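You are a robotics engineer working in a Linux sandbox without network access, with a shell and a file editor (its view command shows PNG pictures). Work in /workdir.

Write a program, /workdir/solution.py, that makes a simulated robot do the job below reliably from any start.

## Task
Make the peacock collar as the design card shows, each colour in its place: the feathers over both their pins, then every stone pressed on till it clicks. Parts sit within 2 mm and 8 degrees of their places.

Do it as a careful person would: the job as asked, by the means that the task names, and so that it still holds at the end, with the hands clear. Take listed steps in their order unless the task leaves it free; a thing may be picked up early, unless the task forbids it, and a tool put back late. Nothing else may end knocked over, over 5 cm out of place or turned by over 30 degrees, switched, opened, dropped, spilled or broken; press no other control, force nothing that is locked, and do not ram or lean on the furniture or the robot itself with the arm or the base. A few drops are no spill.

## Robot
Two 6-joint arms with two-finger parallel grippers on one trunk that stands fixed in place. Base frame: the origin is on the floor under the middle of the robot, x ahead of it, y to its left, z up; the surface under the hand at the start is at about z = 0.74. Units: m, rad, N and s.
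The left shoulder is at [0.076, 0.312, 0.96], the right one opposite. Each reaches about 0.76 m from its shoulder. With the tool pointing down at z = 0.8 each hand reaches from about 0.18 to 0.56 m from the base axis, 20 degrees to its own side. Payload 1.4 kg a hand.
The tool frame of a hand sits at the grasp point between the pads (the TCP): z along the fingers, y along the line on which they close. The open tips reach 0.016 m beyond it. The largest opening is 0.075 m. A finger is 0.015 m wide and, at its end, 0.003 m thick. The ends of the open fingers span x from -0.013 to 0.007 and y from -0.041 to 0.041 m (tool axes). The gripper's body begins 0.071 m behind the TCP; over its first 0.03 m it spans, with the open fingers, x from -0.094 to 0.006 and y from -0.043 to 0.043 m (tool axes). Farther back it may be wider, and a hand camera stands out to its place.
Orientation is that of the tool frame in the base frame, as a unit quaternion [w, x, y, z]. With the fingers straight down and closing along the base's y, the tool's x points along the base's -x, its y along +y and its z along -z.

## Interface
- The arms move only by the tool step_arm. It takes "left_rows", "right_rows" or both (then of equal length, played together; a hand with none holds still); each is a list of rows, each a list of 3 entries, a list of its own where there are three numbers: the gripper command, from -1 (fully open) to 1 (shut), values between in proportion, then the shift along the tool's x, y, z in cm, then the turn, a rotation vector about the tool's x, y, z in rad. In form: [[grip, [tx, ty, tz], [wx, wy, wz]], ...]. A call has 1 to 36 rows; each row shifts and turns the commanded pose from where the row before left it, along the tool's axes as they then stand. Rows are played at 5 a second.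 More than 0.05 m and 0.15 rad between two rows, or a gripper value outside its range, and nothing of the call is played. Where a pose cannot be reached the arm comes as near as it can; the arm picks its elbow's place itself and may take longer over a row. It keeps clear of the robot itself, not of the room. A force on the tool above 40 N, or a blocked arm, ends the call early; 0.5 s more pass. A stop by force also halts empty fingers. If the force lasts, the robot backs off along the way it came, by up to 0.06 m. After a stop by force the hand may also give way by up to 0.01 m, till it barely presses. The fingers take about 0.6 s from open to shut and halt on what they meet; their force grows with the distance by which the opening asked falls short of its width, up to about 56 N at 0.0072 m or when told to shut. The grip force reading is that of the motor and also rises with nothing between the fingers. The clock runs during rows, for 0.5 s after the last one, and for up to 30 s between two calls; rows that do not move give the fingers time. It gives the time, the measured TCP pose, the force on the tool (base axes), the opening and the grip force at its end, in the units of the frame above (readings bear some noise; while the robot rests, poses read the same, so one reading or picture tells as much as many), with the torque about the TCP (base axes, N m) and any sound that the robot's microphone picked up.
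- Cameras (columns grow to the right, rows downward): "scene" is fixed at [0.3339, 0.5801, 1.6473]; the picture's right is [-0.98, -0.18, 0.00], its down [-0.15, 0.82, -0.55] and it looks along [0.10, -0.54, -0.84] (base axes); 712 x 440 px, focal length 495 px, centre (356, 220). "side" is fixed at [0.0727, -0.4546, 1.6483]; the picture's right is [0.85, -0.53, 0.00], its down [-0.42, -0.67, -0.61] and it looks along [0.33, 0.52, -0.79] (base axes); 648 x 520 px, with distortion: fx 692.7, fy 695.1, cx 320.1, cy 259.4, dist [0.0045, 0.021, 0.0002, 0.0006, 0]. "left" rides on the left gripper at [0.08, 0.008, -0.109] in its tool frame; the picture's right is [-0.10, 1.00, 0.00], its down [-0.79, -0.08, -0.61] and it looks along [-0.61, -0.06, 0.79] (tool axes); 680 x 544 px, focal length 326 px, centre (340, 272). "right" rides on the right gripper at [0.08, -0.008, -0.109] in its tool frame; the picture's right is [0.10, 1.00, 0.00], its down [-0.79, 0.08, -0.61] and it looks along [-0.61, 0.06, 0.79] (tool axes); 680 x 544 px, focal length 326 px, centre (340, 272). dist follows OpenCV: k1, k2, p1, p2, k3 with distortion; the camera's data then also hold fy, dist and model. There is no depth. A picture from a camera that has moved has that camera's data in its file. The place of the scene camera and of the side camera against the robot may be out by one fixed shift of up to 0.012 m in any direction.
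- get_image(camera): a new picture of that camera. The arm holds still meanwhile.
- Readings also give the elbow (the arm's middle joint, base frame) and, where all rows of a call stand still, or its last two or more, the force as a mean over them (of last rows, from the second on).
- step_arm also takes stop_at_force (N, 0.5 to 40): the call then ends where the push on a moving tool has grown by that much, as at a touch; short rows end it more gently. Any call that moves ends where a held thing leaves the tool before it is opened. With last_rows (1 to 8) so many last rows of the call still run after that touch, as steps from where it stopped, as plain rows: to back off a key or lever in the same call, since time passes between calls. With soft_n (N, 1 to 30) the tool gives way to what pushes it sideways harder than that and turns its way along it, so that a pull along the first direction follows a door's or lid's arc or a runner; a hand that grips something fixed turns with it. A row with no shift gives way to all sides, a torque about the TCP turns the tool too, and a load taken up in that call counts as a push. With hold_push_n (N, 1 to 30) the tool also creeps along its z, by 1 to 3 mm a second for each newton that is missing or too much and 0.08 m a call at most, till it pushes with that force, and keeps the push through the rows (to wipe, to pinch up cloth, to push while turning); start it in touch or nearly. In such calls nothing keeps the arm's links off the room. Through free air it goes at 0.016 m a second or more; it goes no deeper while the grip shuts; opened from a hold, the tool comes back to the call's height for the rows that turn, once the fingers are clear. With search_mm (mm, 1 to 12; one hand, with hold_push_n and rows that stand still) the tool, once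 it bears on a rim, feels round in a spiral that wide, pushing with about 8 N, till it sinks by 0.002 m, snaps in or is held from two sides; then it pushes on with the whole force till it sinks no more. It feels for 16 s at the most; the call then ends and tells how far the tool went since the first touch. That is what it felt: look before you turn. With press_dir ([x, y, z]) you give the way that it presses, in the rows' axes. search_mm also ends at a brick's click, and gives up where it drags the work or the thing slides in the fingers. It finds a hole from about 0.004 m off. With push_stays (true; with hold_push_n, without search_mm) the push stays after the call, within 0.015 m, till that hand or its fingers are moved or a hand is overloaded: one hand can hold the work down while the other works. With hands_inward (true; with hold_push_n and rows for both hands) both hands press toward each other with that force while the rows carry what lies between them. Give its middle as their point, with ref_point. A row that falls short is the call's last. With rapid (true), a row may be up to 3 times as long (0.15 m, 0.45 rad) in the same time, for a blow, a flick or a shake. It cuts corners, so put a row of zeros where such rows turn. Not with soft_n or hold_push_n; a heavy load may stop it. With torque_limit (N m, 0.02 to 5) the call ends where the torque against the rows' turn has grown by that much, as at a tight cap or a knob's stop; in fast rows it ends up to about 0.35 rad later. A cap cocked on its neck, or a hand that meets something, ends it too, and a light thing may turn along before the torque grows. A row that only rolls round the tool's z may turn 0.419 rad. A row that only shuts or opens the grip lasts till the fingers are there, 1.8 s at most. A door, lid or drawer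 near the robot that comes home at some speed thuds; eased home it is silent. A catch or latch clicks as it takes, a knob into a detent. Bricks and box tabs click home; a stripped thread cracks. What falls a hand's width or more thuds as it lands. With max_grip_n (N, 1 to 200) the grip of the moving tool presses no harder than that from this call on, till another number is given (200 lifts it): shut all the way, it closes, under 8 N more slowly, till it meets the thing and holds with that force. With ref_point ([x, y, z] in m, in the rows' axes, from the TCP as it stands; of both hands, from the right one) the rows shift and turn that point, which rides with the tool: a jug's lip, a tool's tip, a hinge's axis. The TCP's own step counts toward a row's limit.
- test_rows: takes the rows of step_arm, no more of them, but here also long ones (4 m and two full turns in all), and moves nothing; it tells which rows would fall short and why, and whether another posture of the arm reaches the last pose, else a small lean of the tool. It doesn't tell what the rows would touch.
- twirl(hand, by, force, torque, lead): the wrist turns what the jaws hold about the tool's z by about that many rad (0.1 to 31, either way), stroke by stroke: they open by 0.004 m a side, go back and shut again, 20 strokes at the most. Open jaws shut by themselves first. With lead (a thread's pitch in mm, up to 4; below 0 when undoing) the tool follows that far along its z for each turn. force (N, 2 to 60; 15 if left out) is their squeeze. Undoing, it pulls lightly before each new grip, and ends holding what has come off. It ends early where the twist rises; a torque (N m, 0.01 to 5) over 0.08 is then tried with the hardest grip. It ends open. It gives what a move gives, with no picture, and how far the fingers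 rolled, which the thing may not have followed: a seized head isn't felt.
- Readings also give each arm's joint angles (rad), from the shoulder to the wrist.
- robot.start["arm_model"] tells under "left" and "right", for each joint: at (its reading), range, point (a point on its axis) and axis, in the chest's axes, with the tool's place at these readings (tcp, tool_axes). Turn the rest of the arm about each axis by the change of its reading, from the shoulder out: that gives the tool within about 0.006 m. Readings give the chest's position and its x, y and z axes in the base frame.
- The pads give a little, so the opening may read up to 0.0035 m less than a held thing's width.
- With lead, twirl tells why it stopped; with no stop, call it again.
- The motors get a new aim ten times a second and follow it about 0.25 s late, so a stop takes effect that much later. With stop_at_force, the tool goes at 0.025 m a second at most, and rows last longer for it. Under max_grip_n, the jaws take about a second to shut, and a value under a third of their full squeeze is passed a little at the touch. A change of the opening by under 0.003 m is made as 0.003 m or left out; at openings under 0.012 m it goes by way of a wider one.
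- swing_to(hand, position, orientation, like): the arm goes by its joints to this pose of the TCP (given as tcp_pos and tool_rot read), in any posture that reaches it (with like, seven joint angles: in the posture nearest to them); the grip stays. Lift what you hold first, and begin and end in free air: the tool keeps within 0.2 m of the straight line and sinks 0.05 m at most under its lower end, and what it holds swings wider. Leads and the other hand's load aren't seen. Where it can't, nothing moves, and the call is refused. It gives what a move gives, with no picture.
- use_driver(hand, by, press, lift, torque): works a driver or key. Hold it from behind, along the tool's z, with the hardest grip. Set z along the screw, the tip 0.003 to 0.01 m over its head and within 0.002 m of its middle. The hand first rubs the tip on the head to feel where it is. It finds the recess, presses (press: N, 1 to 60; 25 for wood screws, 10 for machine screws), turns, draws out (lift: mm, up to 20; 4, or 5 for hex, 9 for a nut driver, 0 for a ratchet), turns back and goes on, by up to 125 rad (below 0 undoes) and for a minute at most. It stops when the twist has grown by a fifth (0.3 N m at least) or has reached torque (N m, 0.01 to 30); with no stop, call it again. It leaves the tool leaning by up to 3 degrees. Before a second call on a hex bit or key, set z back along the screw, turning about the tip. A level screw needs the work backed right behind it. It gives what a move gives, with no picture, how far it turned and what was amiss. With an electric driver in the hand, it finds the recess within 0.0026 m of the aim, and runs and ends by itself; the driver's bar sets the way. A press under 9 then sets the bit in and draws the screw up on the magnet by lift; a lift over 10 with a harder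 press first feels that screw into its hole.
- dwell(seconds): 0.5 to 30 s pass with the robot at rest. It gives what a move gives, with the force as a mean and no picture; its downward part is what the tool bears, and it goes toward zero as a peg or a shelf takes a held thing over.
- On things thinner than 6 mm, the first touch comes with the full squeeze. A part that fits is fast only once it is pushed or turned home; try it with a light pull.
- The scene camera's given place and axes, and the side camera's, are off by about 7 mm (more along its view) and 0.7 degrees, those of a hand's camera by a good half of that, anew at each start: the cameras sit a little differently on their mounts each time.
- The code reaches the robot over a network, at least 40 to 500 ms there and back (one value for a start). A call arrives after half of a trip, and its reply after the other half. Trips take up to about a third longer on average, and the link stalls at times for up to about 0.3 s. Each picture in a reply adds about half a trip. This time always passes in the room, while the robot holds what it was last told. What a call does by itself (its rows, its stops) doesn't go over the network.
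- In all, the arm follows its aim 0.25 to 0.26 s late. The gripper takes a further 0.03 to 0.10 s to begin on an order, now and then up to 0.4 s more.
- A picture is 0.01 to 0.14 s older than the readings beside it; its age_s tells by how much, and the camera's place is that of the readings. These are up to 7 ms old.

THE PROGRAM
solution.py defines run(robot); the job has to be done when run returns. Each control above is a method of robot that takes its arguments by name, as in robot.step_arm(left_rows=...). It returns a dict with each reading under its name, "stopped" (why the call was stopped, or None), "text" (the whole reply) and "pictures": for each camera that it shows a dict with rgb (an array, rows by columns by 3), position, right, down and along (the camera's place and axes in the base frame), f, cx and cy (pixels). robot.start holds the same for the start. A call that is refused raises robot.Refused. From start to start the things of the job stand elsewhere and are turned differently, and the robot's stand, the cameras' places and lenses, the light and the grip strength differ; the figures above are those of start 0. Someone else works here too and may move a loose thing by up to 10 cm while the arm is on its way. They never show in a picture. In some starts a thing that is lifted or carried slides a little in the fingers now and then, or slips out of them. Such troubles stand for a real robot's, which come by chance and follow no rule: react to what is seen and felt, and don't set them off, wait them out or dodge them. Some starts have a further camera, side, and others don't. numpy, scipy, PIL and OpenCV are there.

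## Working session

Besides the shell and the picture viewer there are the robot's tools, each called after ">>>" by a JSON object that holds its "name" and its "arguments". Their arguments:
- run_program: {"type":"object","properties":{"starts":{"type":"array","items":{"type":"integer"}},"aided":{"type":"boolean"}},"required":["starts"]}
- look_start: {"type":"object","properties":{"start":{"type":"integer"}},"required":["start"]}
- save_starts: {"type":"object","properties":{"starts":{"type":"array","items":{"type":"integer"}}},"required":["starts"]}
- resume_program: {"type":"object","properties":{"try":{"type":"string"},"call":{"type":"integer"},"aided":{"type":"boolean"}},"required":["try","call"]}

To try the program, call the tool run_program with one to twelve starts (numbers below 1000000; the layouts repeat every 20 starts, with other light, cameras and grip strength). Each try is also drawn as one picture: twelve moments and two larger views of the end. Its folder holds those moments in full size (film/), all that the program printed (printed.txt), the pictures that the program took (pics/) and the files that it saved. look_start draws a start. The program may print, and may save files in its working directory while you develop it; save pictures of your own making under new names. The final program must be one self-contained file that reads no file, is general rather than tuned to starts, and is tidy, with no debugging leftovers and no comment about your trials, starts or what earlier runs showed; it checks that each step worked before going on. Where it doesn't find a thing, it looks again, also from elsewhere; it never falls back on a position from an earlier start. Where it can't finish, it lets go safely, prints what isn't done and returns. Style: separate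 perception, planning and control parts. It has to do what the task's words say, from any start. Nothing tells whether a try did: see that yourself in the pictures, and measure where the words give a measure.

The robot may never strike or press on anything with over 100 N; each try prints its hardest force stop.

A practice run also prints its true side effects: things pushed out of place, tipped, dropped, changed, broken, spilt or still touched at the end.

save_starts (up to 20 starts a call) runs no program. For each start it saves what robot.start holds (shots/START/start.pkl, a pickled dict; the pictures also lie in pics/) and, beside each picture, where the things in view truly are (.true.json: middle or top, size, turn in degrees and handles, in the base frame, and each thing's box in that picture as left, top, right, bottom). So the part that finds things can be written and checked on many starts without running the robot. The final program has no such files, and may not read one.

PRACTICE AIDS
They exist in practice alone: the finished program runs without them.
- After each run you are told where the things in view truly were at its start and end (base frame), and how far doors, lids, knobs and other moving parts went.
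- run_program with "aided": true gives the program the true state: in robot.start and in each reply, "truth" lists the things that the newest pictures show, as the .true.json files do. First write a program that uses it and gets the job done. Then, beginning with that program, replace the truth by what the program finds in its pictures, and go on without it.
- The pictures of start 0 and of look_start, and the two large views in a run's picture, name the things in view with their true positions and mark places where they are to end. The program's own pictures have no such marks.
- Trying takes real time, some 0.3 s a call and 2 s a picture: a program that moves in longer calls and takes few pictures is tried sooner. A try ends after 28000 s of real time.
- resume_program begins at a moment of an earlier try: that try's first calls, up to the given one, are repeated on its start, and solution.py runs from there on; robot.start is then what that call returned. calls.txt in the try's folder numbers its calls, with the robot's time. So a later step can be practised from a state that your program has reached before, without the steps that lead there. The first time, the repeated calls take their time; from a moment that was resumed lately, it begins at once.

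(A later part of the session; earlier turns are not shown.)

```bash
cd /workdir && wc -l src/*.py && cat build.sh && cat src/a_base.py src/b_see.py
```

```text
  132 src/a_base.py
  559 src/b_see.py
  126 src/c_model.py
  136 src/d_plan.py
  233 src/e_control.py
  455 src/f_job.py
 1641 total
#!/bin/bash
# build.sh [final | experiment file]
cd /workdir
if [ "$1" = final ]; then cat src/[a-f]_*.py | grep -v '# dev$' > solution.py
else cat src/[a-f]_*.py $1 tmp/dev.py > solution.py; fi
python3 -m py_compile solution.py; rm -rf __pycache__
"""Assembles the peacock collar: reads the design card, lays the feathers over their pins
and presses the stones on.

The arms' readings are too rough for pins of 4 mm, so every part is placed by sight: the hand
camera measures the collar and the held part in the same picture, and the arm is corrected
until they line up.

Parts of this file: geometry, perception, planning, control, the job.
"""
import contextlib
import itertools
import re
from dataclasses import dataclass, field, replace

import cv2
import numpy as np
from scipy.linalg import block_diag
from scipy.ndimage import binary_fill_holes, gaussian_filter1d, map_coordinates
from scipy.optimize import linear_sum_assignment
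from scipy.spatial.transform import Rotation

MM = 1e-3
DEG = np.pi / 180
HANDS = ("left", "right")


# ======================================================================================
# Geometry: rigid motions as 4x4 matrices, and the shapes of the kit
# ======================================================================================

def rotation(vector):
    return cv2.Rodrigues(np.array(vector, float))[0]


def rotation_vector(matrix):
    """Axis times angle; stays exact for tiny angles."""
    v = 0.5 * np.array([matrix[2, 1] - matrix[1, 2], matrix[0, 2] - matrix[2, 0],
                        matrix[1, 0] - matrix[0, 1]])
    sine, cosine = np.linalg.norm(v), 0.5 * (np.trace(matrix[:3, :3]) - 1)
    if cosine < 0:
        return cv2.Rodrigues(np.ascontiguousarray(matrix[:3, :3]))[0].ravel()
    return v * (np.arctan2(sine, cosine) / sine if sine > 1e-12 else 1.0)


def pose(position=(0, 0, 0), turn=(0, 0, 0)):
    """A frame from a position and a rotation vector or matrix."""
    frame = np.eye(4)
    frame[:3, :3] = turn if np.ndim(turn) == 2 else rotation(turn)
    frame[:3, 3] = position
    return frame


def level_pose(position, yaw):
    return pose(position, (0, 0, yaw))


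def inverse(frame):
    return pose(-frame[:3, :3].T @ frame[:3, 3], frame[:3, :3].T)


def apply(frame, points):
    return np.asarray(points) @ frame[:3, :3].T + frame[:3, 3]


def shifted(frame, by):
    return pose(frame[:3, 3] + by, frame[:3, :3])


def difference(target, frame):
    """Shift and turn from frame to target, in the axes in which both are given."""
    return np.r_[target[:3, 3] - frame[:3, 3], rotation_vector(target[:3, :3] @ frame[:3, :3].T)]


def yaw_of(frame):
    return np.arctan2(frame[1, 0], frame[0, 0])


def tilt_of(frame):
    return np.arccos(np.clip(frame[2, 2], -1, 1))


def wrap(angle):
    return (angle + np.pi) % (2 * np.pi) - np.pi


def unit(vectors):
    return vectors / np.maximum(np.linalg.norm(vectors, axis=-1, keepdims=True), 1e-12)


def spokes(angles):
    """Level unit vectors at these angles."""
    angles = np.asarray(angles, float)
    return np.stack([np.cos(angles), np.sin(angles), np.zeros_like(angles)], -1)


def nearest_rotation(matrix):
    u, _, vt = np.linalg.svd(matrix)
    return u @ vt


UP = np.array([0.0, 0.0, 1.0])

# Heights in the base frame.
REST_Z, COLLAR_Z = 0.7548, 0.7586

# Collar: origin in the middle of the band on its top face, x toward its opening.
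BAND_INNER, BAND_OUTER, RAY_END = 60 * MM, 73 * MM, 116.9 * MM
FORM_RADIUS = 58.5 * MM  # the flat form that the band lies round; its top is level with the band's
STUD_RADIUS, BAND_STUD_RADIUS = 108 * MM, 66.5 * MM
STUD_HEIGHT, BAND_STUD_HEIGHT = 11 * MM, 5 * MM
RAY_ANGLES = np.pi + np.array([-90, -68, -46, -24, 0, 24, 46, 68, 90]) * DEG
BAND_STUD_ANGLES = np.pi + np.array([-122, 122]) * DEG

# Feather: origin under the hole in its eye, x toward the hole in its narrow end.
FEATHER_HEIGHT, HOLE_SPACING, HOLE_RADIUS = 6 * MM, 34 * MM, 2.4 * MM
EYE_OVALS = {  # middle (x) and half axes of the gold oval on the small and the large feather
    False: np.array([-0.42, 12.44, 9.97]) * MM, True: np.array([-0.55, 12.33, 9.80]) * MM}
FEATHER_EDGES = {  # (x, half width) along the small and the large feather
    False: np.array([(41.5, 0), (40.5, 3.2), (38, 5.4), (34, 6.4), (12.4, 11.2), (3, 13.0),
                     (-2.6, 13.4), (-8.9, 11.8), (-14, 8.2), (-23.5, 0)]) * MM,
    True: np.array([(41.5, 0), (40.5, 3.2), (38, 5.4), (34, 6.6), (11.5, 14.5), (4, 16.4),
                    (-2.5, 17.0), (-13.5, 15.0), (-21, 11.2), (-36.5, 0)]) * MM}
FEATHER_WAIST = -2.5 * MM  # where it is widest

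# Stone: origin in the middle of its underside.
STONE_RADIUS, GEM_RADIUS = 8 * MM, 7.17 * MM
BEZEL_FOOT, BEZEL_HEIGHT, STONE_HEIGHT = 0.5 * MM, 6.95 * MM, 11.1 * MM

# Gripper: a finger's far edge as (x, z) and its thickness as (thickness, z), in the tool frame.
FULL_OPENING, FINGER_FRONT, FINGER_END = 75 * MM, 7 * MM, 16 * MM
FINGER_EDGE = np.array([(-3.9, 16), (-15.2, 4), (-24.4, -10), (-34.2, -25), (-56, -58)]) * MM
FINGER_BACK = np.array([(2.6, 16), (4.6, 5), (6.2, -5), (8.9, -15), (15.3, -30), (26, -58)]) * MM


# ======================================================================================
# Perception
# ======================================================================================

COLOURS = {  # from hue, to hue, least saturation
    "orange": (4, 31, 0.69), "green": (70, 138, 0.25), "teal": (138, 205, 0.25),
    "blue": (205, 256, 0.25), "purple": (256, 320, 0.22)}
FELT_GREY, PAPER_WHITE = (1.07, 1, 0.95), (1.04, 1, 0.95)
# Mixes of red, green and blue that are higher on a thing than on what surrounds it.
CHANNELS = {"gold": (1, 0, -0.7), "bezel": (1, 0, -1), "red": (0.8, 0.2, 0),
            "dark": (-0.3, -0.5, -0.2), "orange": (1, -1.3, 0), "green": (-0.8, 1, -0.2),
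            "teal": (-1, 0.6, 0.4), "blue": (-0.6, -0.4, 1), "purple": (0.3, -1, 0.7)}


class Picture:
    """A camera picture with its lens; poses named `seen` are in this camera's frame."""

    def __init__(self, shot, gains=(1, 1, 1)):
        self.rgb = shot["rgb"].astype(np.float32) * np.float32(gains)
        self.focal = shot["f"]
        self.centre = np.array([shot["cx"], shot["cy"]]) - 0.5
        axes = nearest_rotation(np.array([shot["right"], shot["down"], shot["along"]]).T)
        self.camera = pose(shot["position"], axes)
        self.hidden = np.zeros(self.rgb.shape[:2], np.uint8)
        self.glare = cv2.dilate(np.uint8(shot["rgb"].max(-1) > 245), np.ones((5, 5), np.uint8))
        self._channels = {}

    def project(self, points):
        points = np.asarray(points)
        return points[..., :2] / np.maximum(points[..., 2:], 1e-3) * self.focal + self.centre

    def project_world(self, points):
        return self.project(apply(inverse(self.camera), points))

    def rays(self, pixels):
        flat = (np.asarray(pixels, float) - self.centre) / self.focal
        return np.concatenate([flat, np.ones(flat.shape[:-1] + (1,))], -1)

    def channel(self, name):
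        if name not in self._channels:
            self._channels[name] = self.rgb @ np.float32(CHANNELS[name])
        return self._channels[name]

    def covered(self, polygons, margin=2):
        """The mask of hidden pixels with these outlines added."""
        mask = self.hidden.copy()
        for polygon in polygons:
            corners = [np.clip(polygon, -5000, 5000).round().astype(np.int32)]
            cv2.fillPoly(mask, corners, 1)
            cv2.polylines(mask, corners, True, 1, 2 * margin + 1)
        return mask

    def shows(self, pixels, mask=None, border=5):
        mask = self.hidden if mask is None else mask
        height, width = mask.shape
        u, v = np.moveaxis(np.clip(pixels, -1, 5000).round().astype(int), -1, 0)
        inside = (u >= border) & (u < width - border) & (v >= border) & (v < height - border)
        return inside & (mask[np.clip(v, 0, height - 1), np.clip(u, 0, width - 1)] == 0)

    def colour_at(self, pixels, mask=None):
        """The median colour of those of these pixels that are in sight."""
        pixels = pixels[self.shows(pixels, mask)].round().astype(int)
        return np.median(self.rgb[pixels[:, 1], pixels[:, 0]], 0) if len(pixels) > 2 else None

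    def board_colour(self, collar):
        """The colour of the grey felt inside the collar's band."""
        spots = np.concatenate([spokes(np.arange(12) * np.pi / 6) * r * MM for r in (12, 24, 36)])
        return self.colour_at(self.project(apply(collar, spots)))

    def top_view(self, middle, half_size, height, step):
        """The level plane at this height as seen from above: colours, validity, points."""
        x, y = (np.arange(-h, h, step) + m for m, h in zip(middle, half_size))
        points = np.stack(np.broadcast_arrays(x[None], y[:, None], height), -1)
        pixels = self.project_world(points).astype(np.float32)
        colours = cv2.remap(self.rgb, pixels[..., 0], pixels[..., 1], cv2.INTER_LINEAR)
        return colours, self.shows(pixels, border=1), points


def hue_and_saturation(rgb):
    hsv = cv2.cvtColor(np.float32(rgb).reshape(-1, 1, 3), cv2.COLOR_RGB2HSV).reshape(np.shape(rgb))
    return hsv[..., 0], hsv[..., 1]


def colour_masks(rgb, chroma=10, strictness=1.0):
    """For each colour of the kit, where the picture has it."""
    hue, saturation = hue_and_saturation(rgb)
    lit = np.ptp(rgb, axis=-1) > chroma
    return {name: lit & (hue >= low) & (hue < high) & (saturation > strictness * least)
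            for name, (low, high, least) in COLOURS.items()}


def colour_name(rgb, strictness=1.0):
    masks = {} if rgb is None else colour_masks(rgb[None], 3, strictness)
    return next((name for name, mask in masks.items() if mask[0]), None)


def balance(colour, true_colour):
    """Gains for red, green and blue that take a colour cast out."""
    gains = np.divide(true_colour, np.maximum(colour, 1))
    return gains / gains.mean()


# ---- fitting a known shape to the edges in a picture -----------------------------------

# How far an edge is sought in each round of a fit, in pixels.
NARROW_REACHES = (5, 4, 3, 2, 1.5)
REACHES = (9, 7) + NARROW_REACHES
WIDE_REACHES = (16, 13, 11) + REACHES


@dataclass
class Marks:
    """Points on a thing's contour, with the directions across and along it."""
    points: np.ndarray
    outward: np.ndarray
    along: np.ndarray
    channel: str
    line: bool = False      # a thin bright line rather than an edge
    either_way: bool = False  # what lies beyond the edge may be brighter too
    sigma: float = 0.3      # pixels
    contrast: float = 1.5
    mask: np.ndarray = None  # what hides these marks, if it is more than the gripper


@dataclass
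class Fit:
    seen: np.ndarray
    share: float            # of the marks in sight, those that lie on an edge
    count: int
    information: np.ndarray


def find_edges(picture, seen, marks, reach):
    """Searches across each mark; gives the found pixels, the normals, which are in sight and
    which were found."""
    pixels = picture.project(apply(seen, marks.points))
    along = unit(picture.project(apply(seen, marks.points + 1e-4 * marks.along)) - pixels)
    outward = picture.project(apply(seen, marks.points + 1e-4 * marks.outward)) - pixels
    normals = along[:, ::-1] * (1, -1)
    normals *= np.where((normals * outward).sum(1) < 0, -1, 1)[:, None]
    steps = np.arange(-reach - 2.5, reach + 2.6, 0.25)
    samples = (pixels[:, None, None] + steps[:, None, None] * normals[:, None, None]
               + np.array([-0.8, 0, 0.8])[:, None] * along[:, None, None])
    profile = map_coordinates(picture.channel(marks.channel), [samples[..., 1], samples[..., 0]],
                              order=1, mode="nearest").mean(2)
    if marks.line:
        response = gaussian_filter1d(profile, 3, axis=1) - gaussian_filter1d(profile, 6, axis=1)
    else:
        response = -4 * gaussian_filter1d(profile, 2.5, axis=1, order=1)
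    response, steps = (abs(response) if marks.either_way else response)[:, 10:-10], steps[10:-10]
    peaks = np.zeros_like(response)
    peaks[:, 1:-1] = response[:, 1:-1] * (
        (response[:, 1:-1] >= response[:, :-2]) & (response[:, 1:-1] > response[:, 2:]))
    best = np.clip((peaks * (1 - 0.5 * (steps / reach) ** 2)).argmax(1), 1, len(steps) - 2)
    rows = np.arange(len(best))
    before, top, after = (response[rows, best + k] for k in (-1, 0, 1))
    offset = steps[best] + 0.125 * (before - after) / np.minimum(before - 2 * top + after, -1e-6)
    found = pixels + np.clip(offset, -reach, reach)[:, None] * normals
    in_sight = picture.shows(pixels, marks.mask)
    return (found, normals, in_sight,
            in_sight & picture.shows(found, marks.mask) & (peaks[rows, best] > marks.contrast))


def pixel_slopes(picture, points):
    """How the pixels of these points (camera frame) move with the points."""
    slopes = np.zeros((len(points), 2, 3))
    slopes[:, 0, 0] = slopes[:, 1, 1] = 1
    slopes[:, :, 2] = -points[:, :2] / points[:, 2:]
    return slopes * (picture.focal / points[:, 2])[:, None, None]


def fit_shape(picture, guess, shape, spread, reaches):
    """Fits a pose to the picture. `shape(eye)` gives the marks seen from a point in the thing's
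    frame; `spread` is how far the pose may lie from the guess (shift and turn, own axes)."""
    seen = guess
    stiffness = np.diag(1 / np.square(spread))
    for reach in reaches:
        groups = shape(inverse(seen)[:3, 3])
        found, normals, in_sight, good = (np.concatenate(part) for part in zip(
            *(find_edges(picture, seen, marks, reach) for marks in groups)))
        points = np.concatenate([marks.points for marks in groups])[good]
        sigma = np.concatenate([np.full(len(marks.points), marks.sigma) for marks in groups])[good]
        found, normals = found[good], normals[good]
        sigma = sigma + 0.6 * ~picture.shows(found, picture.glare)  # glare spills over edges
        for _ in range(4):
            in_camera = apply(seen, points)
            misses = ((found - picture.project(in_camera)) * normals).sum(1)
            pull = np.einsum("ni,nij->nj", normals, pixel_slopes(picture, in_camera)) @ seen[:3, :3]
            slopes = np.hstack([pull, np.cross(points, pull)])
            weights = 1 / (np.maximum(1.5 * sigma, reach / 4) ** 2 + misses ** 2)
            information = slopes.T @ (weights[:, None] * slopes)
            step = np.linalg.solve(
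                information + stiffness, slopes.T @ (weights * misses)
                + stiffness @ difference(inverse(seen) @ guess, np.eye(4)))
            seen = seen @ pose(step[:3], step[3:])
    close = abs(misses) < 0.5 + sigma
    return Fit(seen, close.sum() / max(in_sight.sum(), 1), int(close.sum()), information)


def ring_marks(radius, height, angles, channel, inward=False, middle=(0, 0, 0), **more):
< truncated lines 349-422 >
...e, kind, seen):
    return cv2.convexHull(np.float32(picture.project(apply(seen, body_points(kind)))))[:, 0]


def feather_marks(kind):
    angles = np.arange(8, 353, 6) * DEG
    middle, along, across = EYE_OVALS[kind.large]
    oval = spokes(angles) * (along, across, 0) + (middle, 0, FEATHER_HEIGHT)
    out = unit(spokes(angles) * (across, along, 0))
    x = np.r_[np.arange(14, 30.5, 1), 38, 39, 40] * MM
    quill = np.c_[x, 0 * x, 0 * x + FEATHER_HEIGHT]
    hole = np.r_[np.arange(25, 160, 22), np.arange(-25, -160, -22)] * DEG
    return [Marks(oval, out, np.cross(UP, out), "red", line=True, sigma=0.2),
            Marks(quill, 0 * quill + (0, 1, 0), 0 * quill + (1, 0, 0), "red", line=True, sigma=0.2),
            ring_marks(HOLE_RADIUS, FEATHER_HEIGHT, hole, "dark", middle=(HOLE_SPACING, 0, 0),
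                       sigma=0.4)]


def stone_marks(colour, eye):
    facing = np.arctan2(eye[1], eye[0])
    across = spokes(facing + np.pi / 2)
    gem = np.array([GEM_RADIUS, GEM_RADIUS, STONE_HEIGHT - BEZEL_HEIGHT])
    sight = unit((eye - BEZEL_HEIGHT * UP) / gem)
    away = np.cross(across, sight)
    away *= np.sign(away[2])
    angles = np.linspace(-80, 80, 17)[:, None] * DEG
    horizon = np.cos(angles) * away + np.sin(angles) * across
    near_side = facing + np.linspace(-82, 82, 21) * DEG
    groups = [ring_marks(GEM_RADIUS, BEZEL_HEIGHT, near_side, colour, contrast=1),
              Marks(horizon * gem + BEZEL_HEIGHT * UP, unit(horizon / gem),
                    unit(np.cross(sight, horizon) * gem), colour, contrast=1, sigma=0.45)]
    if np.hypot(eye[0], eye[1]) > 0.5 * eye[2]:  # from nearly above, its foot does not show
        groups.append(ring_marks(STONE_RADIUS, BEZEL_FOOT, near_side, "bezel", contrast=1,
                                 either_way=True))
    return groups


def has_colours(picture, kind, seen, mask=None):
    """Whether a part's face has its colour at this pose, and a stone its gold bezel."""
    def colour(points):
        return picture.colour_at(picture.project(apply(seen, points)), mask)

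    ring = spokes(np.arange(12) * np.pi / 6) * MM
    if kind.is_feather:
        shaft = [(x * MM, y * MM, 0) for x in (16, 19, 22, 25, 28) for y in (-3.5, 3.5)]
        face = np.r_[5.5 * ring, 7 * ring, shaft] + FEATHER_HEIGHT * UP
        return colour_name(colour(face)) == kind.colour
    x, y, _ = inverse(seen)[:3, 3]
    wall = spokes(np.arctan2(y, x) + np.linspace(-50, 50, 7) * DEG) * STONE_RADIUS
    bezel = colour(np.concatenate([wall + height * MM * UP for height in (2.5, 4, 5.5)]))
    gem = colour(np.r_[2.5 * ring, 4.5 * ring] + (STONE_HEIGHT - MM) * UP)
    return colour_name(gem) == kind.colour and (
        bezel is None or 12 < hue_and_saturation(bezel)[0] < 75)


def fit_part(picture, kind, guess, spread, reaches=REACHES, mask=None):
    """Fits a part's shape near a guess; None if it is not there."""
    def shape(eye):
        groups = feather_marks(kind) if kind.is_feather else stone_marks(kind.colour, eye)
        return [replace(marks, mask=mask) for marks in groups]

    if not kind.is_feather:
        spread = np.r_[spread[:5], 1e-5]  # round, so its turn is left alone
    fit = fit_shape(picture, guess, shape, spread, reaches)
    least_share, least_count = (0.75, 35) if kind.is_feather else (0.55, 16)
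    return fit if fit.share > least_share and fit.count >= least_count else None


def lying_spread(height, tilt=0.7 * DEG):
    return np.array([10 * MM, 10 * MM, height, tilt, tilt, 20 * DEG])


def fit_lying(picture, kind, guess, height=4 * MM):
    """Fits a part that lies near this world pose: as guessed, or else leaning on something."""
    guess = inverse(picture.camera) @ guess
    fit = fit_part(picture, kind, guess, lying_spread(height))
    if fit is None or fit.share < (0.93 if kind.is_feather else 0.72):
        leaning = fit_part(picture, kind, guess, lying_spread(8 * MM, 12 * DEG), WIDE_REACHES)
        if leaning and leaning.share > max(0.82, fit.share + 0.04 if fit else 0):
            return leaning
    return fit if fit and fit.share > 0.72 else None


def guess_parts(picture, middle, half_size):
    """Coloured patches that have the size of a part, as (kind, world pose) guesses."""
    step = 0.75 * MM
    colours, valid, points = picture.top_view(middle, half_size, REST_Z + FEATHER_HEIGHT, step)
    for colour, mask in colour_masks(cv2.GaussianBlur(colours, (0, 0), 0.8)).items():
        mask = np.uint8(mask & valid)
        if colour == "orange":
            mask = cv2.morphologyEx(mask, cv2.MORPH_OPEN, np.ones((5, 5), np.uint8))
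        mask = cv2.morphologyEx(mask, cv2.MORPH_CLOSE, np.ones((5, 5), np.uint8))
        count, labels, stats, _ = cv2.connectedComponentsWithStats(mask)
        for label in range(1, count):
            area = stats[label, cv2.CC_STAT_AREA] * (step / MM) ** 2
            if not 50 < area < 3200:
                continue
            patch = points[labels == label]
            centre = patch.mean(0)
            if area < 420:
                sight = centre - picture.camera[:3, 3]
                foot = centre + sight * (2.5 * MM / sight[2]) - 8.5 * MM * UP
                yield Kind("stone", colour), level_pose(foot, 0)
            elif area > 600:
                axis = np.linalg.eigh(np.cov(patch[:, :2].T))[1][:, 1]
                large = bool(area > 1500 and np.ptp(patch[:, :2] @ axis) > 73 * MM)
                for sign in (1, -1):
                    direction = np.r_[sign * axis, 0]
                    eye = centre - (1.5 if large else 6) * MM * direction - FEATHER_HEIGHT * UP
                    yield (Kind("feather", colour, large),
                           level_pose(eye, np.arctan2(direction[1], direction[0])))


def find_parts(picture, middle, half_size):
    """The parts that lie in this part of the table, as (kind, fit), the clearest first."""
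    found = [(kind, fit) for kind, guess in guess_parts(picture, middle, half_size)
             if (fit := fit_lying(picture, kind, guess)) and has_colours(picture, kind, fit.seen)
             and tilt_of(picture.camera @ fit.seen) < 30 * DEG]
    parts = []
    for kind, fit in sorted(found, key=lambda part: -part[1].share):
        if all(np.linalg.norm(fit.seen[:3, 3] - other.seen[:3, 3]) > 16 * MM for _, other in parts):
            parts.append((kind, fit))
    return parts


def fit_held(picture, kind, guess):
    """Fits a part between the fingers, where it may have slid or swung about their line. In
    their shadow a stone's size is too unclear to tell how deep it sits."""
    if kind.is_feather:
        spreads = [(2, 1, 0.6, 2, 1.5, 3), (5, 1, 4, 2, 10, 3)]
    else:
        spreads = [(2, 0.2, 0.3, 0.3, 1, 0), (5, 0.2, 0.3, 0.3, 3, 0)]
    steady, slid = (fit_part(picture, kind, guess, np.repeat((MM, DEG), 3) * spread, reaches)
                    for spread, reaches in zip(spreads, (NARROW_REACHES, WIDE_REACHES)))
    note("  held", *[f and (float(round(f.share, 2)), f.count, rel(guess, f.seen)) for f in (steady, slid)])  # dev
    if steady and slid:
        return slid if slid.share > steady.share + (-0.02 if kind.is_feather else 0.1) else steady
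    return steady or slid


def at_height(camera, where, height):
    """This pose moved along the camera's line of sight to a known height."""
    sight = where[:3, 3] - camera[:3, 3]
    return shifted(where, sight * (height - where[2, 3]) / sight[2])


# ---- the collar ------------------------------------------------------------------------

def ray_half_width(radius):
    return 4.92 * MM + (radius - 80 * MM) * 0.0543


def collar_marks(eye):
    inner = np.arange(33, 328, 3) * DEG
    inner = inner[(spokes(inner) @ eye) > BAND_INNER - 0.1 * eye[2]]  # not behind the neck form
    gaps = (RAY_ANGLES[1:] + RAY_ANGLES[:-1])[:, None] / 2 + np.linspace(-5, 5, 5) * DEG
    outer = np.r_[gaps.ravel(), np.arange(33, 84, 3) * DEG, np.arange(-33, -84, -3) * DEG]
    points, outward = [], []
    for out in spokes(RAY_ANGLES):
        across = np.cross(UP, out)
        for radius, side in itertools.product(np.arange(77, 113, 2.5) * MM, (-1, 1)):
            points.append(radius * out + side * ray_half_width(radius) * across)
            outward.append(side * across - 0.0543 * out)
        points += [RAY_END * out + k * MM * across for k in (-1, 0, 1)]
        outward += [out] * 3
    return [ring_marks(BAND_INNER, 0, inner, "gold", inward=True),
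            ring_marks(BAND_OUTER, 0, outer, "gold"),
            Marks(np.array(points), np.array(outward), np.cross(UP, outward), "gold")]


def fit_collar(picture, guess, seated, rough=False):
    """Fits the collar with the parts that sit on it, given as (kind, pose on the collar). The
    feathers' lines are sharpest in red, but only their gold tells them from the barbs."""
    def fit_from(start, shift, turn, reaches, channel):
        outlines = [(kind, outline(picture, kind, start @ place)) for kind, place in seated]
        under_parts = picture.covered([line for _, line in outlines], margin=3)
        under_stones = picture.covered([line for kind, line in outlines if not kind.is_feather])
        feathers = [
            Marks(apply(place, marks.points[::2]), marks.outward[::2] @ place[:3, :3].T,
                  marks.along[::2] @ place[:3, :3].T, channel, line=True, sigma=0.8,
                  mask=under_stones)
            for kind, place in seated if kind.is_feather for marks in feather_marks(kind)[:2]]

        def shape(eye):
            return feathers + [replace(marks, mask=under_parts) for marks in collar_marks(eye)]

        return fit_shape(picture, start, shape, np.repeat((shift, turn), 3), reaches)

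    if rough:
        guess = fit_from(guess, 20 * MM, 2 * DEG, (20, 16, 12, 10, 8, 6), "gold").seen
    guess = fit_from(guess, 5 * MM, DEG, (12, 9, 6, 4), "gold").seen
    fit = fit_from(guess, 5 * MM, DEG, (3, 2, 2), "red")
    return fit if fit.share > 0.78 and fit.count > 60 else None


def collar_pattern(step, yaw, seated):
    """A top view of the collar: positive on it, negative beside it, summing to nothing."""
    axis = np.arange(-75, 76) * step
    x, y = np.meshgrid(axis, axis)
    radius, angle = np.hypot(x, y), np.arctan2(y, x) - yaw
    beside = abs(wrap(angle[..., None] - RAY_ANGLES)).min(-1) * radius
    on = (radius > BAND_INNER) & (radius < BAND_OUTER) & (abs(wrap(angle)) > 15 * DEG)
    on = np.uint8(on | (radius > BAND_INNER) & (radius < RAY_END) & (beside < ray_half_width(radius)))
    for kind, place in seated:
        corners = apply(pose(turn=(0, 0, yaw)) @ place, body_points(kind))[:, :2] / step + 75
        cv2.fillConvexPoly(on, cv2.convexHull(np.int32(corners.round())), 1)
    near = cv2.dilate(on, np.ones((7, 7), np.uint8)) - on
    return np.float32(on / on.sum() - near / near.sum())


def search_collar(picture, middle, half_size, seated):
    """Looks for the collar anywhere in this part of the table; gives a fit or None."""
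    step = 2 * MM
    colours, valid, points = picture.top_view(middle, np.add(half_size, 75 * step), COLLAR_Z, step)
    vivid = np.maximum(colours @ np.float32(CHANNELS["gold"]), np.ptp(colours, axis=-1))
    vivid = np.float32(np.where(valid, np.clip(vivid, 0, 100), 50))
    scores, guesses = [], []
    for yaw in np.arange(-42, 43, 3) * DEG:
        _, score, _, (u, v) = cv2.minMaxLoc(
            cv2.matchTemplate(vivid, collar_pattern(step, yaw, seated), cv2.TM_CCORR))
        scores.append(score)
        guesses.append(level_pose(points[v + 75, u + 75], yaw))
    fits = [fit_collar(picture, inverse(picture.camera) @ guess, seated, rough=True)
            for k, guess in enumerate(guesses) if scores[k] >= max(8, *scores[max(k - 2, 0):k + 3])]
    fits = [fit for fit in fits if fit and fit.share > 0.85 and fit.count > 150]
    return max(fits, key=lambda fit: fit.count, default=None)


# ---- the design card -------------------------------------------------------------------

def printed_patches(picture):
    """The feathers and stones of the card's drawing, as pixels, the largest first."""
    def cleaned(mask, how):
        return cv2.morphologyEx(np.uint8(mask), how, np.ones((5, 5), np.uint8))

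    brightness = picture.rgb.min(-1)
    white = np.percentile(brightness[picture.hidden == 0], 97)
    picture.rgb *= balance(np.median(picture.rgb[brightness > 0.9 * white], 0), PAPER_WHITE)
    hue, saturation = hue_and_saturation(picture.rgb)
    masks = colour_masks(picture.rgb, 0.15 * white)
    yellow = (hue > 32) & (hue < 65) & (saturation > 0.25) & (picture.rgb[..., 0] > 0.6 * white)
    coloured = np.any(list(masks.values()), 0)
    _, labels = cv2.connectedComponents(cleaned(coloured | yellow, cv2.MORPH_CLOSE))
    votes = np.bincount(labels[coloured & ~masks["orange"]], minlength=2)  # wood is orange too
    drawing = binary_fill_holes(labels == 1 + votes[1:].argmax())
    band = cv2.dilate(cleaned(yellow, cv2.MORPH_OPEN), None) > 0
    count, labels = cv2.connectedComponents(cleaned(drawing & ~band, cv2.MORPH_OPEN))
    patches = [np.argwhere(labels == k)[:, ::-1] for k in range(1, count)
               if coloured[labels == k].mean() > 0.3]
    return sorted(patches, key=len, reverse=True)


def read_design(picture):
    """The kinds that the card shows on the rays (feathers, then stones) and on the band, each in
    the order of the collar's angles; None if the drawing is not clear in this picture."""
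    patches = printed_patches(picture)[:len(RAY_ANGLES) + len(BAND_STUD_ANGLES)]
    if len(patches) < 11 or not all(picture.shows(patch, border=2).all() for patch in patches):
        return None
    middles = np.array([patch.mean(0) for patch in patches])
    turn = np.arctan2(*(middles - middles.mean(0))[:, ::-1].T)
    opening = np.arctan2(*(middles[9:].mean(0) - middles.mean(0))[::-1])
    order = np.argsort((opening - turn) % (2 * np.pi))
    band = spokes(BAND_STUD_ANGLES) * BAND_STUD_RADIUS
    layout = np.r_[band[:1], spokes(RAY_ANGLES) * (STUD_RADIUS - 5 * MM), band[1:]]
    to_picture, _ = cv2.findHomography(layout[:, :2].copy(), middles[order])

    def pixels(points):
        return cv2.perspectiveTransform(points[None, :, :2].copy(), to_picture)[0]

    if to_picture is None or np.linalg.norm(pixels(layout) - middles[order], axis=1).max() > 8:
        return None

    def colour(point):
        return colour_name(picture.colour_at(pixels(spot + point)), strictness=0.8)

    spot = spokes(np.arange(8) * np.pi / 4) * 2.5 * MM
    sizes = [len(patches[k]) / cv2.contourArea(np.float32(pixels(spot + middle)))
             for k, middle in zip(order[1:-1], layout[1:-1])]
    design = [Kind("feather", colour(88 * MM * out), large=bool(size > 1.22 * np.median(sizes)))
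              for out, size in zip(spokes(RAY_ANGLES), sizes)]
    note("card sizes", np.array(sizes) / np.median(sizes) * 100)  # dev
    design += [Kind("stone", colour(stud))
               for stud in np.r_[spokes(RAY_ANGLES) * STUD_RADIUS, band]]
    return design if all(kind.colour for kind in design) else None
```

```bash
cd /workdir && cat src/c_model.py src/d_plan.py
```

```text
# ---- where the hand truly is -------------------------------------------------------------

SHOULDER, ELBOW = 1, 2  # their places among the six joints


class Chain:
    """An arm's six joints as the robot's own model gives them."""
    JOINTS = [0, 1, 3, 4, 5, 6]

    def __init__(self, start, hand):
        model = start["arm_model"][hand]
        chest = pose(start["chest position"], nearest_rotation(np.transpose(start["chest axes"])))
        self.start, self.limits, points, axes = (
            np.array(model[key])[self.JOINTS] for key in ("at", "range", "point", "axis"))
        self.points, self.axes = apply(chest, points), unit(axes) @ chest[:3, :3].T
        self.tool = chest @ pose(model["tcp"], nearest_rotation(np.transpose(model["tool_axes"])))

    def forward(self, angles):
        """The tool's pose, and how it shifts and turns with each joint."""
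        frame, axes, points = np.eye(4), [], []
        for point, axis, turn in zip(self.points, self.axes, angles - self.start):
            axes.append(frame[:3, :3] @ axis)
            points.append(apply(frame, point))
            turned = rotation(axis * turn)
            frame = frame @ pose(point - turned @ point, turned)
        frame = frame @ self.tool
        return frame, np.c_[np.cross(axes, frame[:3, 3] - np.array(points)), axes].T


class Calibration:
    """Learns from the hand camera how an arm differs from its readings: a Kalman filter over the
    joints' offsets and sag, the camera's mount, the collar's place, and the play that is new in
    each picture."""
    OFFSET, SAG, MOUNT, COLLAR = slice(0, 6), slice(6, 12), slice(12, 18), slice(18, 22)
    PLAY, SHIFT = slice(22, 28), slice(28, 31)
    SPREAD = np.r_[[0.03] * 6, [0.05] * 6, [0.7 * MM] * 3, [0.3 * DEG] * 3, 0.1, 0.1, 2 * MM, 1,
                   [0.0015] * 6, [0.4 * MM] * 3]
    DRIFT = np.r_[[0.0002] * 6, [0] * 12, 0.3 * MM, 0.3 * MM, 0, 0.002, [0] * 9]
    HAND_MASS_AT = np.array([-0.044, 0, -0.12])

    def __init__(self, chain, mount):
        self.chain, self.mount = chain, mount
        self.state = np.zeros(len(self.SPREAD))
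        self.state[self.COLLAR][2] = COLLAR_Z
        self.covariance = np.diag(self.SPREAD ** 2)

    @property
    def collar(self):
        return self._collar(self.state)

    @property
    def rest_height(self):
        return self.state[self.COLLAR][2] + REST_Z - COLLAR_Z

    def _collar(self, state):
        return level_pose(state[self.COLLAR][:3], state[self.COLLAR][3])

    def _tool(self, angles, state):
        frame, slopes = self.chain.forward(angles)
        load = slopes[2] + np.cross(slopes[3:].T, frame[:3, :3] @ self.HAND_MASS_AT)[:, 2]
        frame, slopes = self.chain.forward(
            angles + state[self.OFFSET] + state[self.PLAY] - state[self.SAG] * load)
        mount = pose(state[self.MOUNT][:3], state[self.MOUNT][3:])
        return shifted(frame @ mount, state[self.SHIFT]), slopes

    def tool(self, angles):
        return self._tool(angles, self.state)[0]

    def solve(self, target, near, margin=0.04):
        """The readings at which the tool truly is at this pose; None if out of reach."""
        angles = np.array(near)
        low, high = self.chain.limits.T
        for _ in range(30):
            frame, slopes = self._tool(angles, self.state)
            step = np.linalg.solve(slopes, difference(target, frame))
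            angles += step * min(1, 0.4 / max(abs(step).max(), 1e-9))
            angles[ELBOW] = max(angles[ELBOW], 0.42)  # keeps it bent the same way
            if abs(step).max() < 1e-4:
                return angles if np.all((angles > low + margin) & (angles < high - margin)) else None
        return None

    def _forget(self, indices, values):
        self.state[indices] = values
        self.covariance[indices] = self.covariance[:, indices] = 0
        self.covariance[indices, indices] = self.SPREAD[indices] ** 2

    def restart_collar(self, collar):
        """Takes the collar to be somewhere near this pose, whatever was known before."""
        self._forget(self.COLLAR.start + np.array([0, 1, 3]), (*collar[:2, 3], yaw_of(collar)))

    def learn(self, angles, collar, resting):
        """Takes in one picture: the collar's fit, and (kind, fit) of parts that lie on rests."""
        def doubt(fit, shift, turn):
            return (4 * np.linalg.inv(fit.information + 1e-3 * np.eye(6))
                    + np.diag([shift ** 2] * 3 + [turn ** 2] * 3))

        def misses(state):
            camera = self._tool(angles, state)[0] @ self.mount
            rows = [difference(inverse(self._collar(state)) @ camera @ collar.seen,
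                               np.eye(4))] if collar else []
            for _, fit in resting:
                part = camera @ fit.seen
                rows.append([part[2, 3] - state[self.COLLAR][2] - REST_Z + COLLAR_Z, *part[2, 1::-1]])
            return np.concatenate(rows)

        doubts = [doubt(collar, 0.1 * MM, 0.05 * DEG)] if collar else []
        for kind, fit in resting:
            least = (0.4 * MM, 0.2 * DEG) if kind.is_feather else (1.2 * MM, 1)
            doubts.append(np.diag(np.diag(doubt(fit, *least))[2:5]))
        if not doubts:
            return
        self._forget(np.arange(self.PLAY.start, self.SHIFT.stop), 0)
        prior, covariance = self.state, self.covariance + np.diag(self.DRIFT ** 2)
        for _ in range(4):
            here = misses(self.state)
            slopes = np.transpose([(misses(self.state + step) - here) / 1e-6
                                   for step in 1e-6 * np.eye(len(prior))])
            gain = covariance @ slopes.T @ np.linalg.inv(
                slopes @ covariance @ slopes.T + block_diag(*doubts))
            before, self.state = self.state, prior - gain @ (here + slopes @ (prior - self.state))
            if abs(self.state - before).max() < 0.005:
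                break
        covariance = covariance - gain @ slopes @ covariance
        self.covariance = (covariance + covariance.T) / 2


# ======================================================================================
# Planning
# ======================================================================================

CARRY_Z = 0.787     # a carried part's underside, clear of the studs and of stones on them
CLEAR_Z = 0.812     # the empty hand's tool point
SLOT_TRIES = 8


class Unreachable(Exception):
    pass


@dataclass(eq=False)
class Slot:
    """A place on the collar and what the card shows there."""
    name: str
    kind: Kind
    place: np.ndarray       # in the collar's frame
    stud: float             # how far its stud stands up
    filled: bool = False
    fastened: bool = False  # a stone has clicked here
    tries: int = 0

    def __str__(self):
        return f"{self.kind} on {self.name}"


@dataclass(eq=False)
class Part:
    """A loose part, as last seen."""
    kind: Kind
    pose: np.ndarray


@dataclass
class Bench:
    """What is known of the work: the collar's slots and the loose parts."""
    slots: list = field(default_factory=list)
    stock: list = field(default_factory=list)
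    strayed: set = field(default_factory=set)  # the kinds of which one may be off its rest

    def seated(self):
        return [(slot.kind, slot.place) for slot in self.slots if slot.filled]

    def waiting(self, name):
        return [slot for slot in self.slots if slot.kind.name == name and not slot.filled]

    def forget(self, position):
        """Strikes from the stock what lay at this place."""
        self.stock = [part for part in self.stock
                      if np.linalg.norm(part.pose[:2, 3] - position[:2]) > 20 * MM]

    def update(self, parts):
        for part in parts:
            self.forget(part.pose[:3, 3])
        self.stock += parts


def slots_of(design):
    rays = [(f"ray {k + 1}", level_pose(STUD_RADIUS * spokes(angle), angle + np.pi))
            for k, angle in enumerate(RAY_ANGLES)]
    places = [(name, place, STUD_HEIGHT) for name, place in rays]
    places += [(name, shifted(place, FEATHER_HEIGHT * UP), STUD_HEIGHT - FEATHER_HEIGHT)
               for name, place in rays]
    places += [(f"the band's {side} stud", pose(BAND_STUD_RADIUS * spokes(angle)), BAND_STUD_HEIGHT)
               for side, angle in zip(HANDS, BAND_STUD_ANGLES)]
    return [Slot(name, kind, place, stud) for kind, (name, place, stud) in zip(design, places)]


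def match(slots, parts, collar):
    """Pairs of a slot and a part of its kind, with the shortest ways in all."""
    ways = np.array([[np.linalg.norm((collar @ slot.place - part.pose)[:3, 3]) ** 2
                      + 100 * (part.kind != slot.kind) for part in parts] for slot in slots])
    pairs = zip(*linear_sum_assignment(ways.reshape(len(slots), len(parts))))
    return [(slots[i], parts[j]) for i, j in pairs if slots[i].kind == parts[j].kind]


def is_on_form(frame, collar):
    return np.linalg.norm(frame[:2, 3] - collar[:2, 3]) < FORM_RADIUS


def tool_axes(yaw, pitch):
    """Fingers down and leaning forward by `pitch`, with the camera looking along `yaw`."""
    return rotation((0, 0, yaw)) @ rotation((0, -pitch, 0)) @ np.diag([-1.0, 1, -1])


def grasp_pose(kind, pitch):
    """The tool in the part's frame. A feather is taken where it is widest; a stone so high on
    its rim that the fingers stay off what lies below it, also when the collar gives."""
    behind = (5 - 6.5 * pitch) * MM
    corner = (FEATHER_WAIST - behind, 0, 0) if kind.is_feather else (-behind, 0, 2.9 * MM)
    axes = tool_axes(0, pitch)
    return pose(corner - axes @ (FINGER_FRONT, 0, FINGER_END), axes)


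def facing(calibration, kind, frame):
    """A part's frame to work in: a round stone's is turned away from the arm's shoulder."""
    if kind.is_feather:
        return frame
    x, y, _ = frame[:3, :3].T @ (frame[:3, 3] - calibration.chain.points[0])
    return frame @ pose(turn=(0, 0, np.arctan2(y, x)))


def elbow_bend(calibration, target):
    """How far the elbow is still bent at this pose and above it; 0 if out of reach."""
    bends = []
    for height in (0, 0.045):
        angles = calibration.solve(shifted(target, height * UP), calibration.chain.start, 0.08)
        bends.append(0 if angles is None else angles[ELBOW])
    return min(bends)


def plan_grasp(calibration, kind, frames, wish):
    """A grasp with which the arm reaches a part in all these frames, leaning about as wished;
    None if there is none."""
    for bend, most in ((0.95, 0.55), (0.75, 0.65), (0.6, 0.7)):
        for pitch in sorted(np.arange(0.1, most + 0.01, 0.05), key=lambda pitch: abs(pitch - wish)):
            grasp = grasp_pose(kind, pitch)
            if all(elbow_bend(calibration, facing(calibration, kind, frame) @ grasp) > bend
                   for frame in frames):
                return grasp
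    return None


def viewpoint(calibration, aim, distance, yaw=0.0, pitch=0.1):
    """A pose in reach from which the camera has `aim` clear of the fingers."""
    spot = calibration.mount[:3, 3] + distance * np.array([-np.sin(0.26), 0, np.cos(0.26)])
    for lean in np.arange(pitch, 1.0, 0.1):
        axes = tool_axes(yaw, lean)
        target = pose(aim - axes @ spot, axes)
        if target[2, 3] > CLEAR_Z and elbow_bend(calibration, target) > 0.8:
            return target
    raise Unreachable(f"no view of {np.round(aim, 2)}")
```

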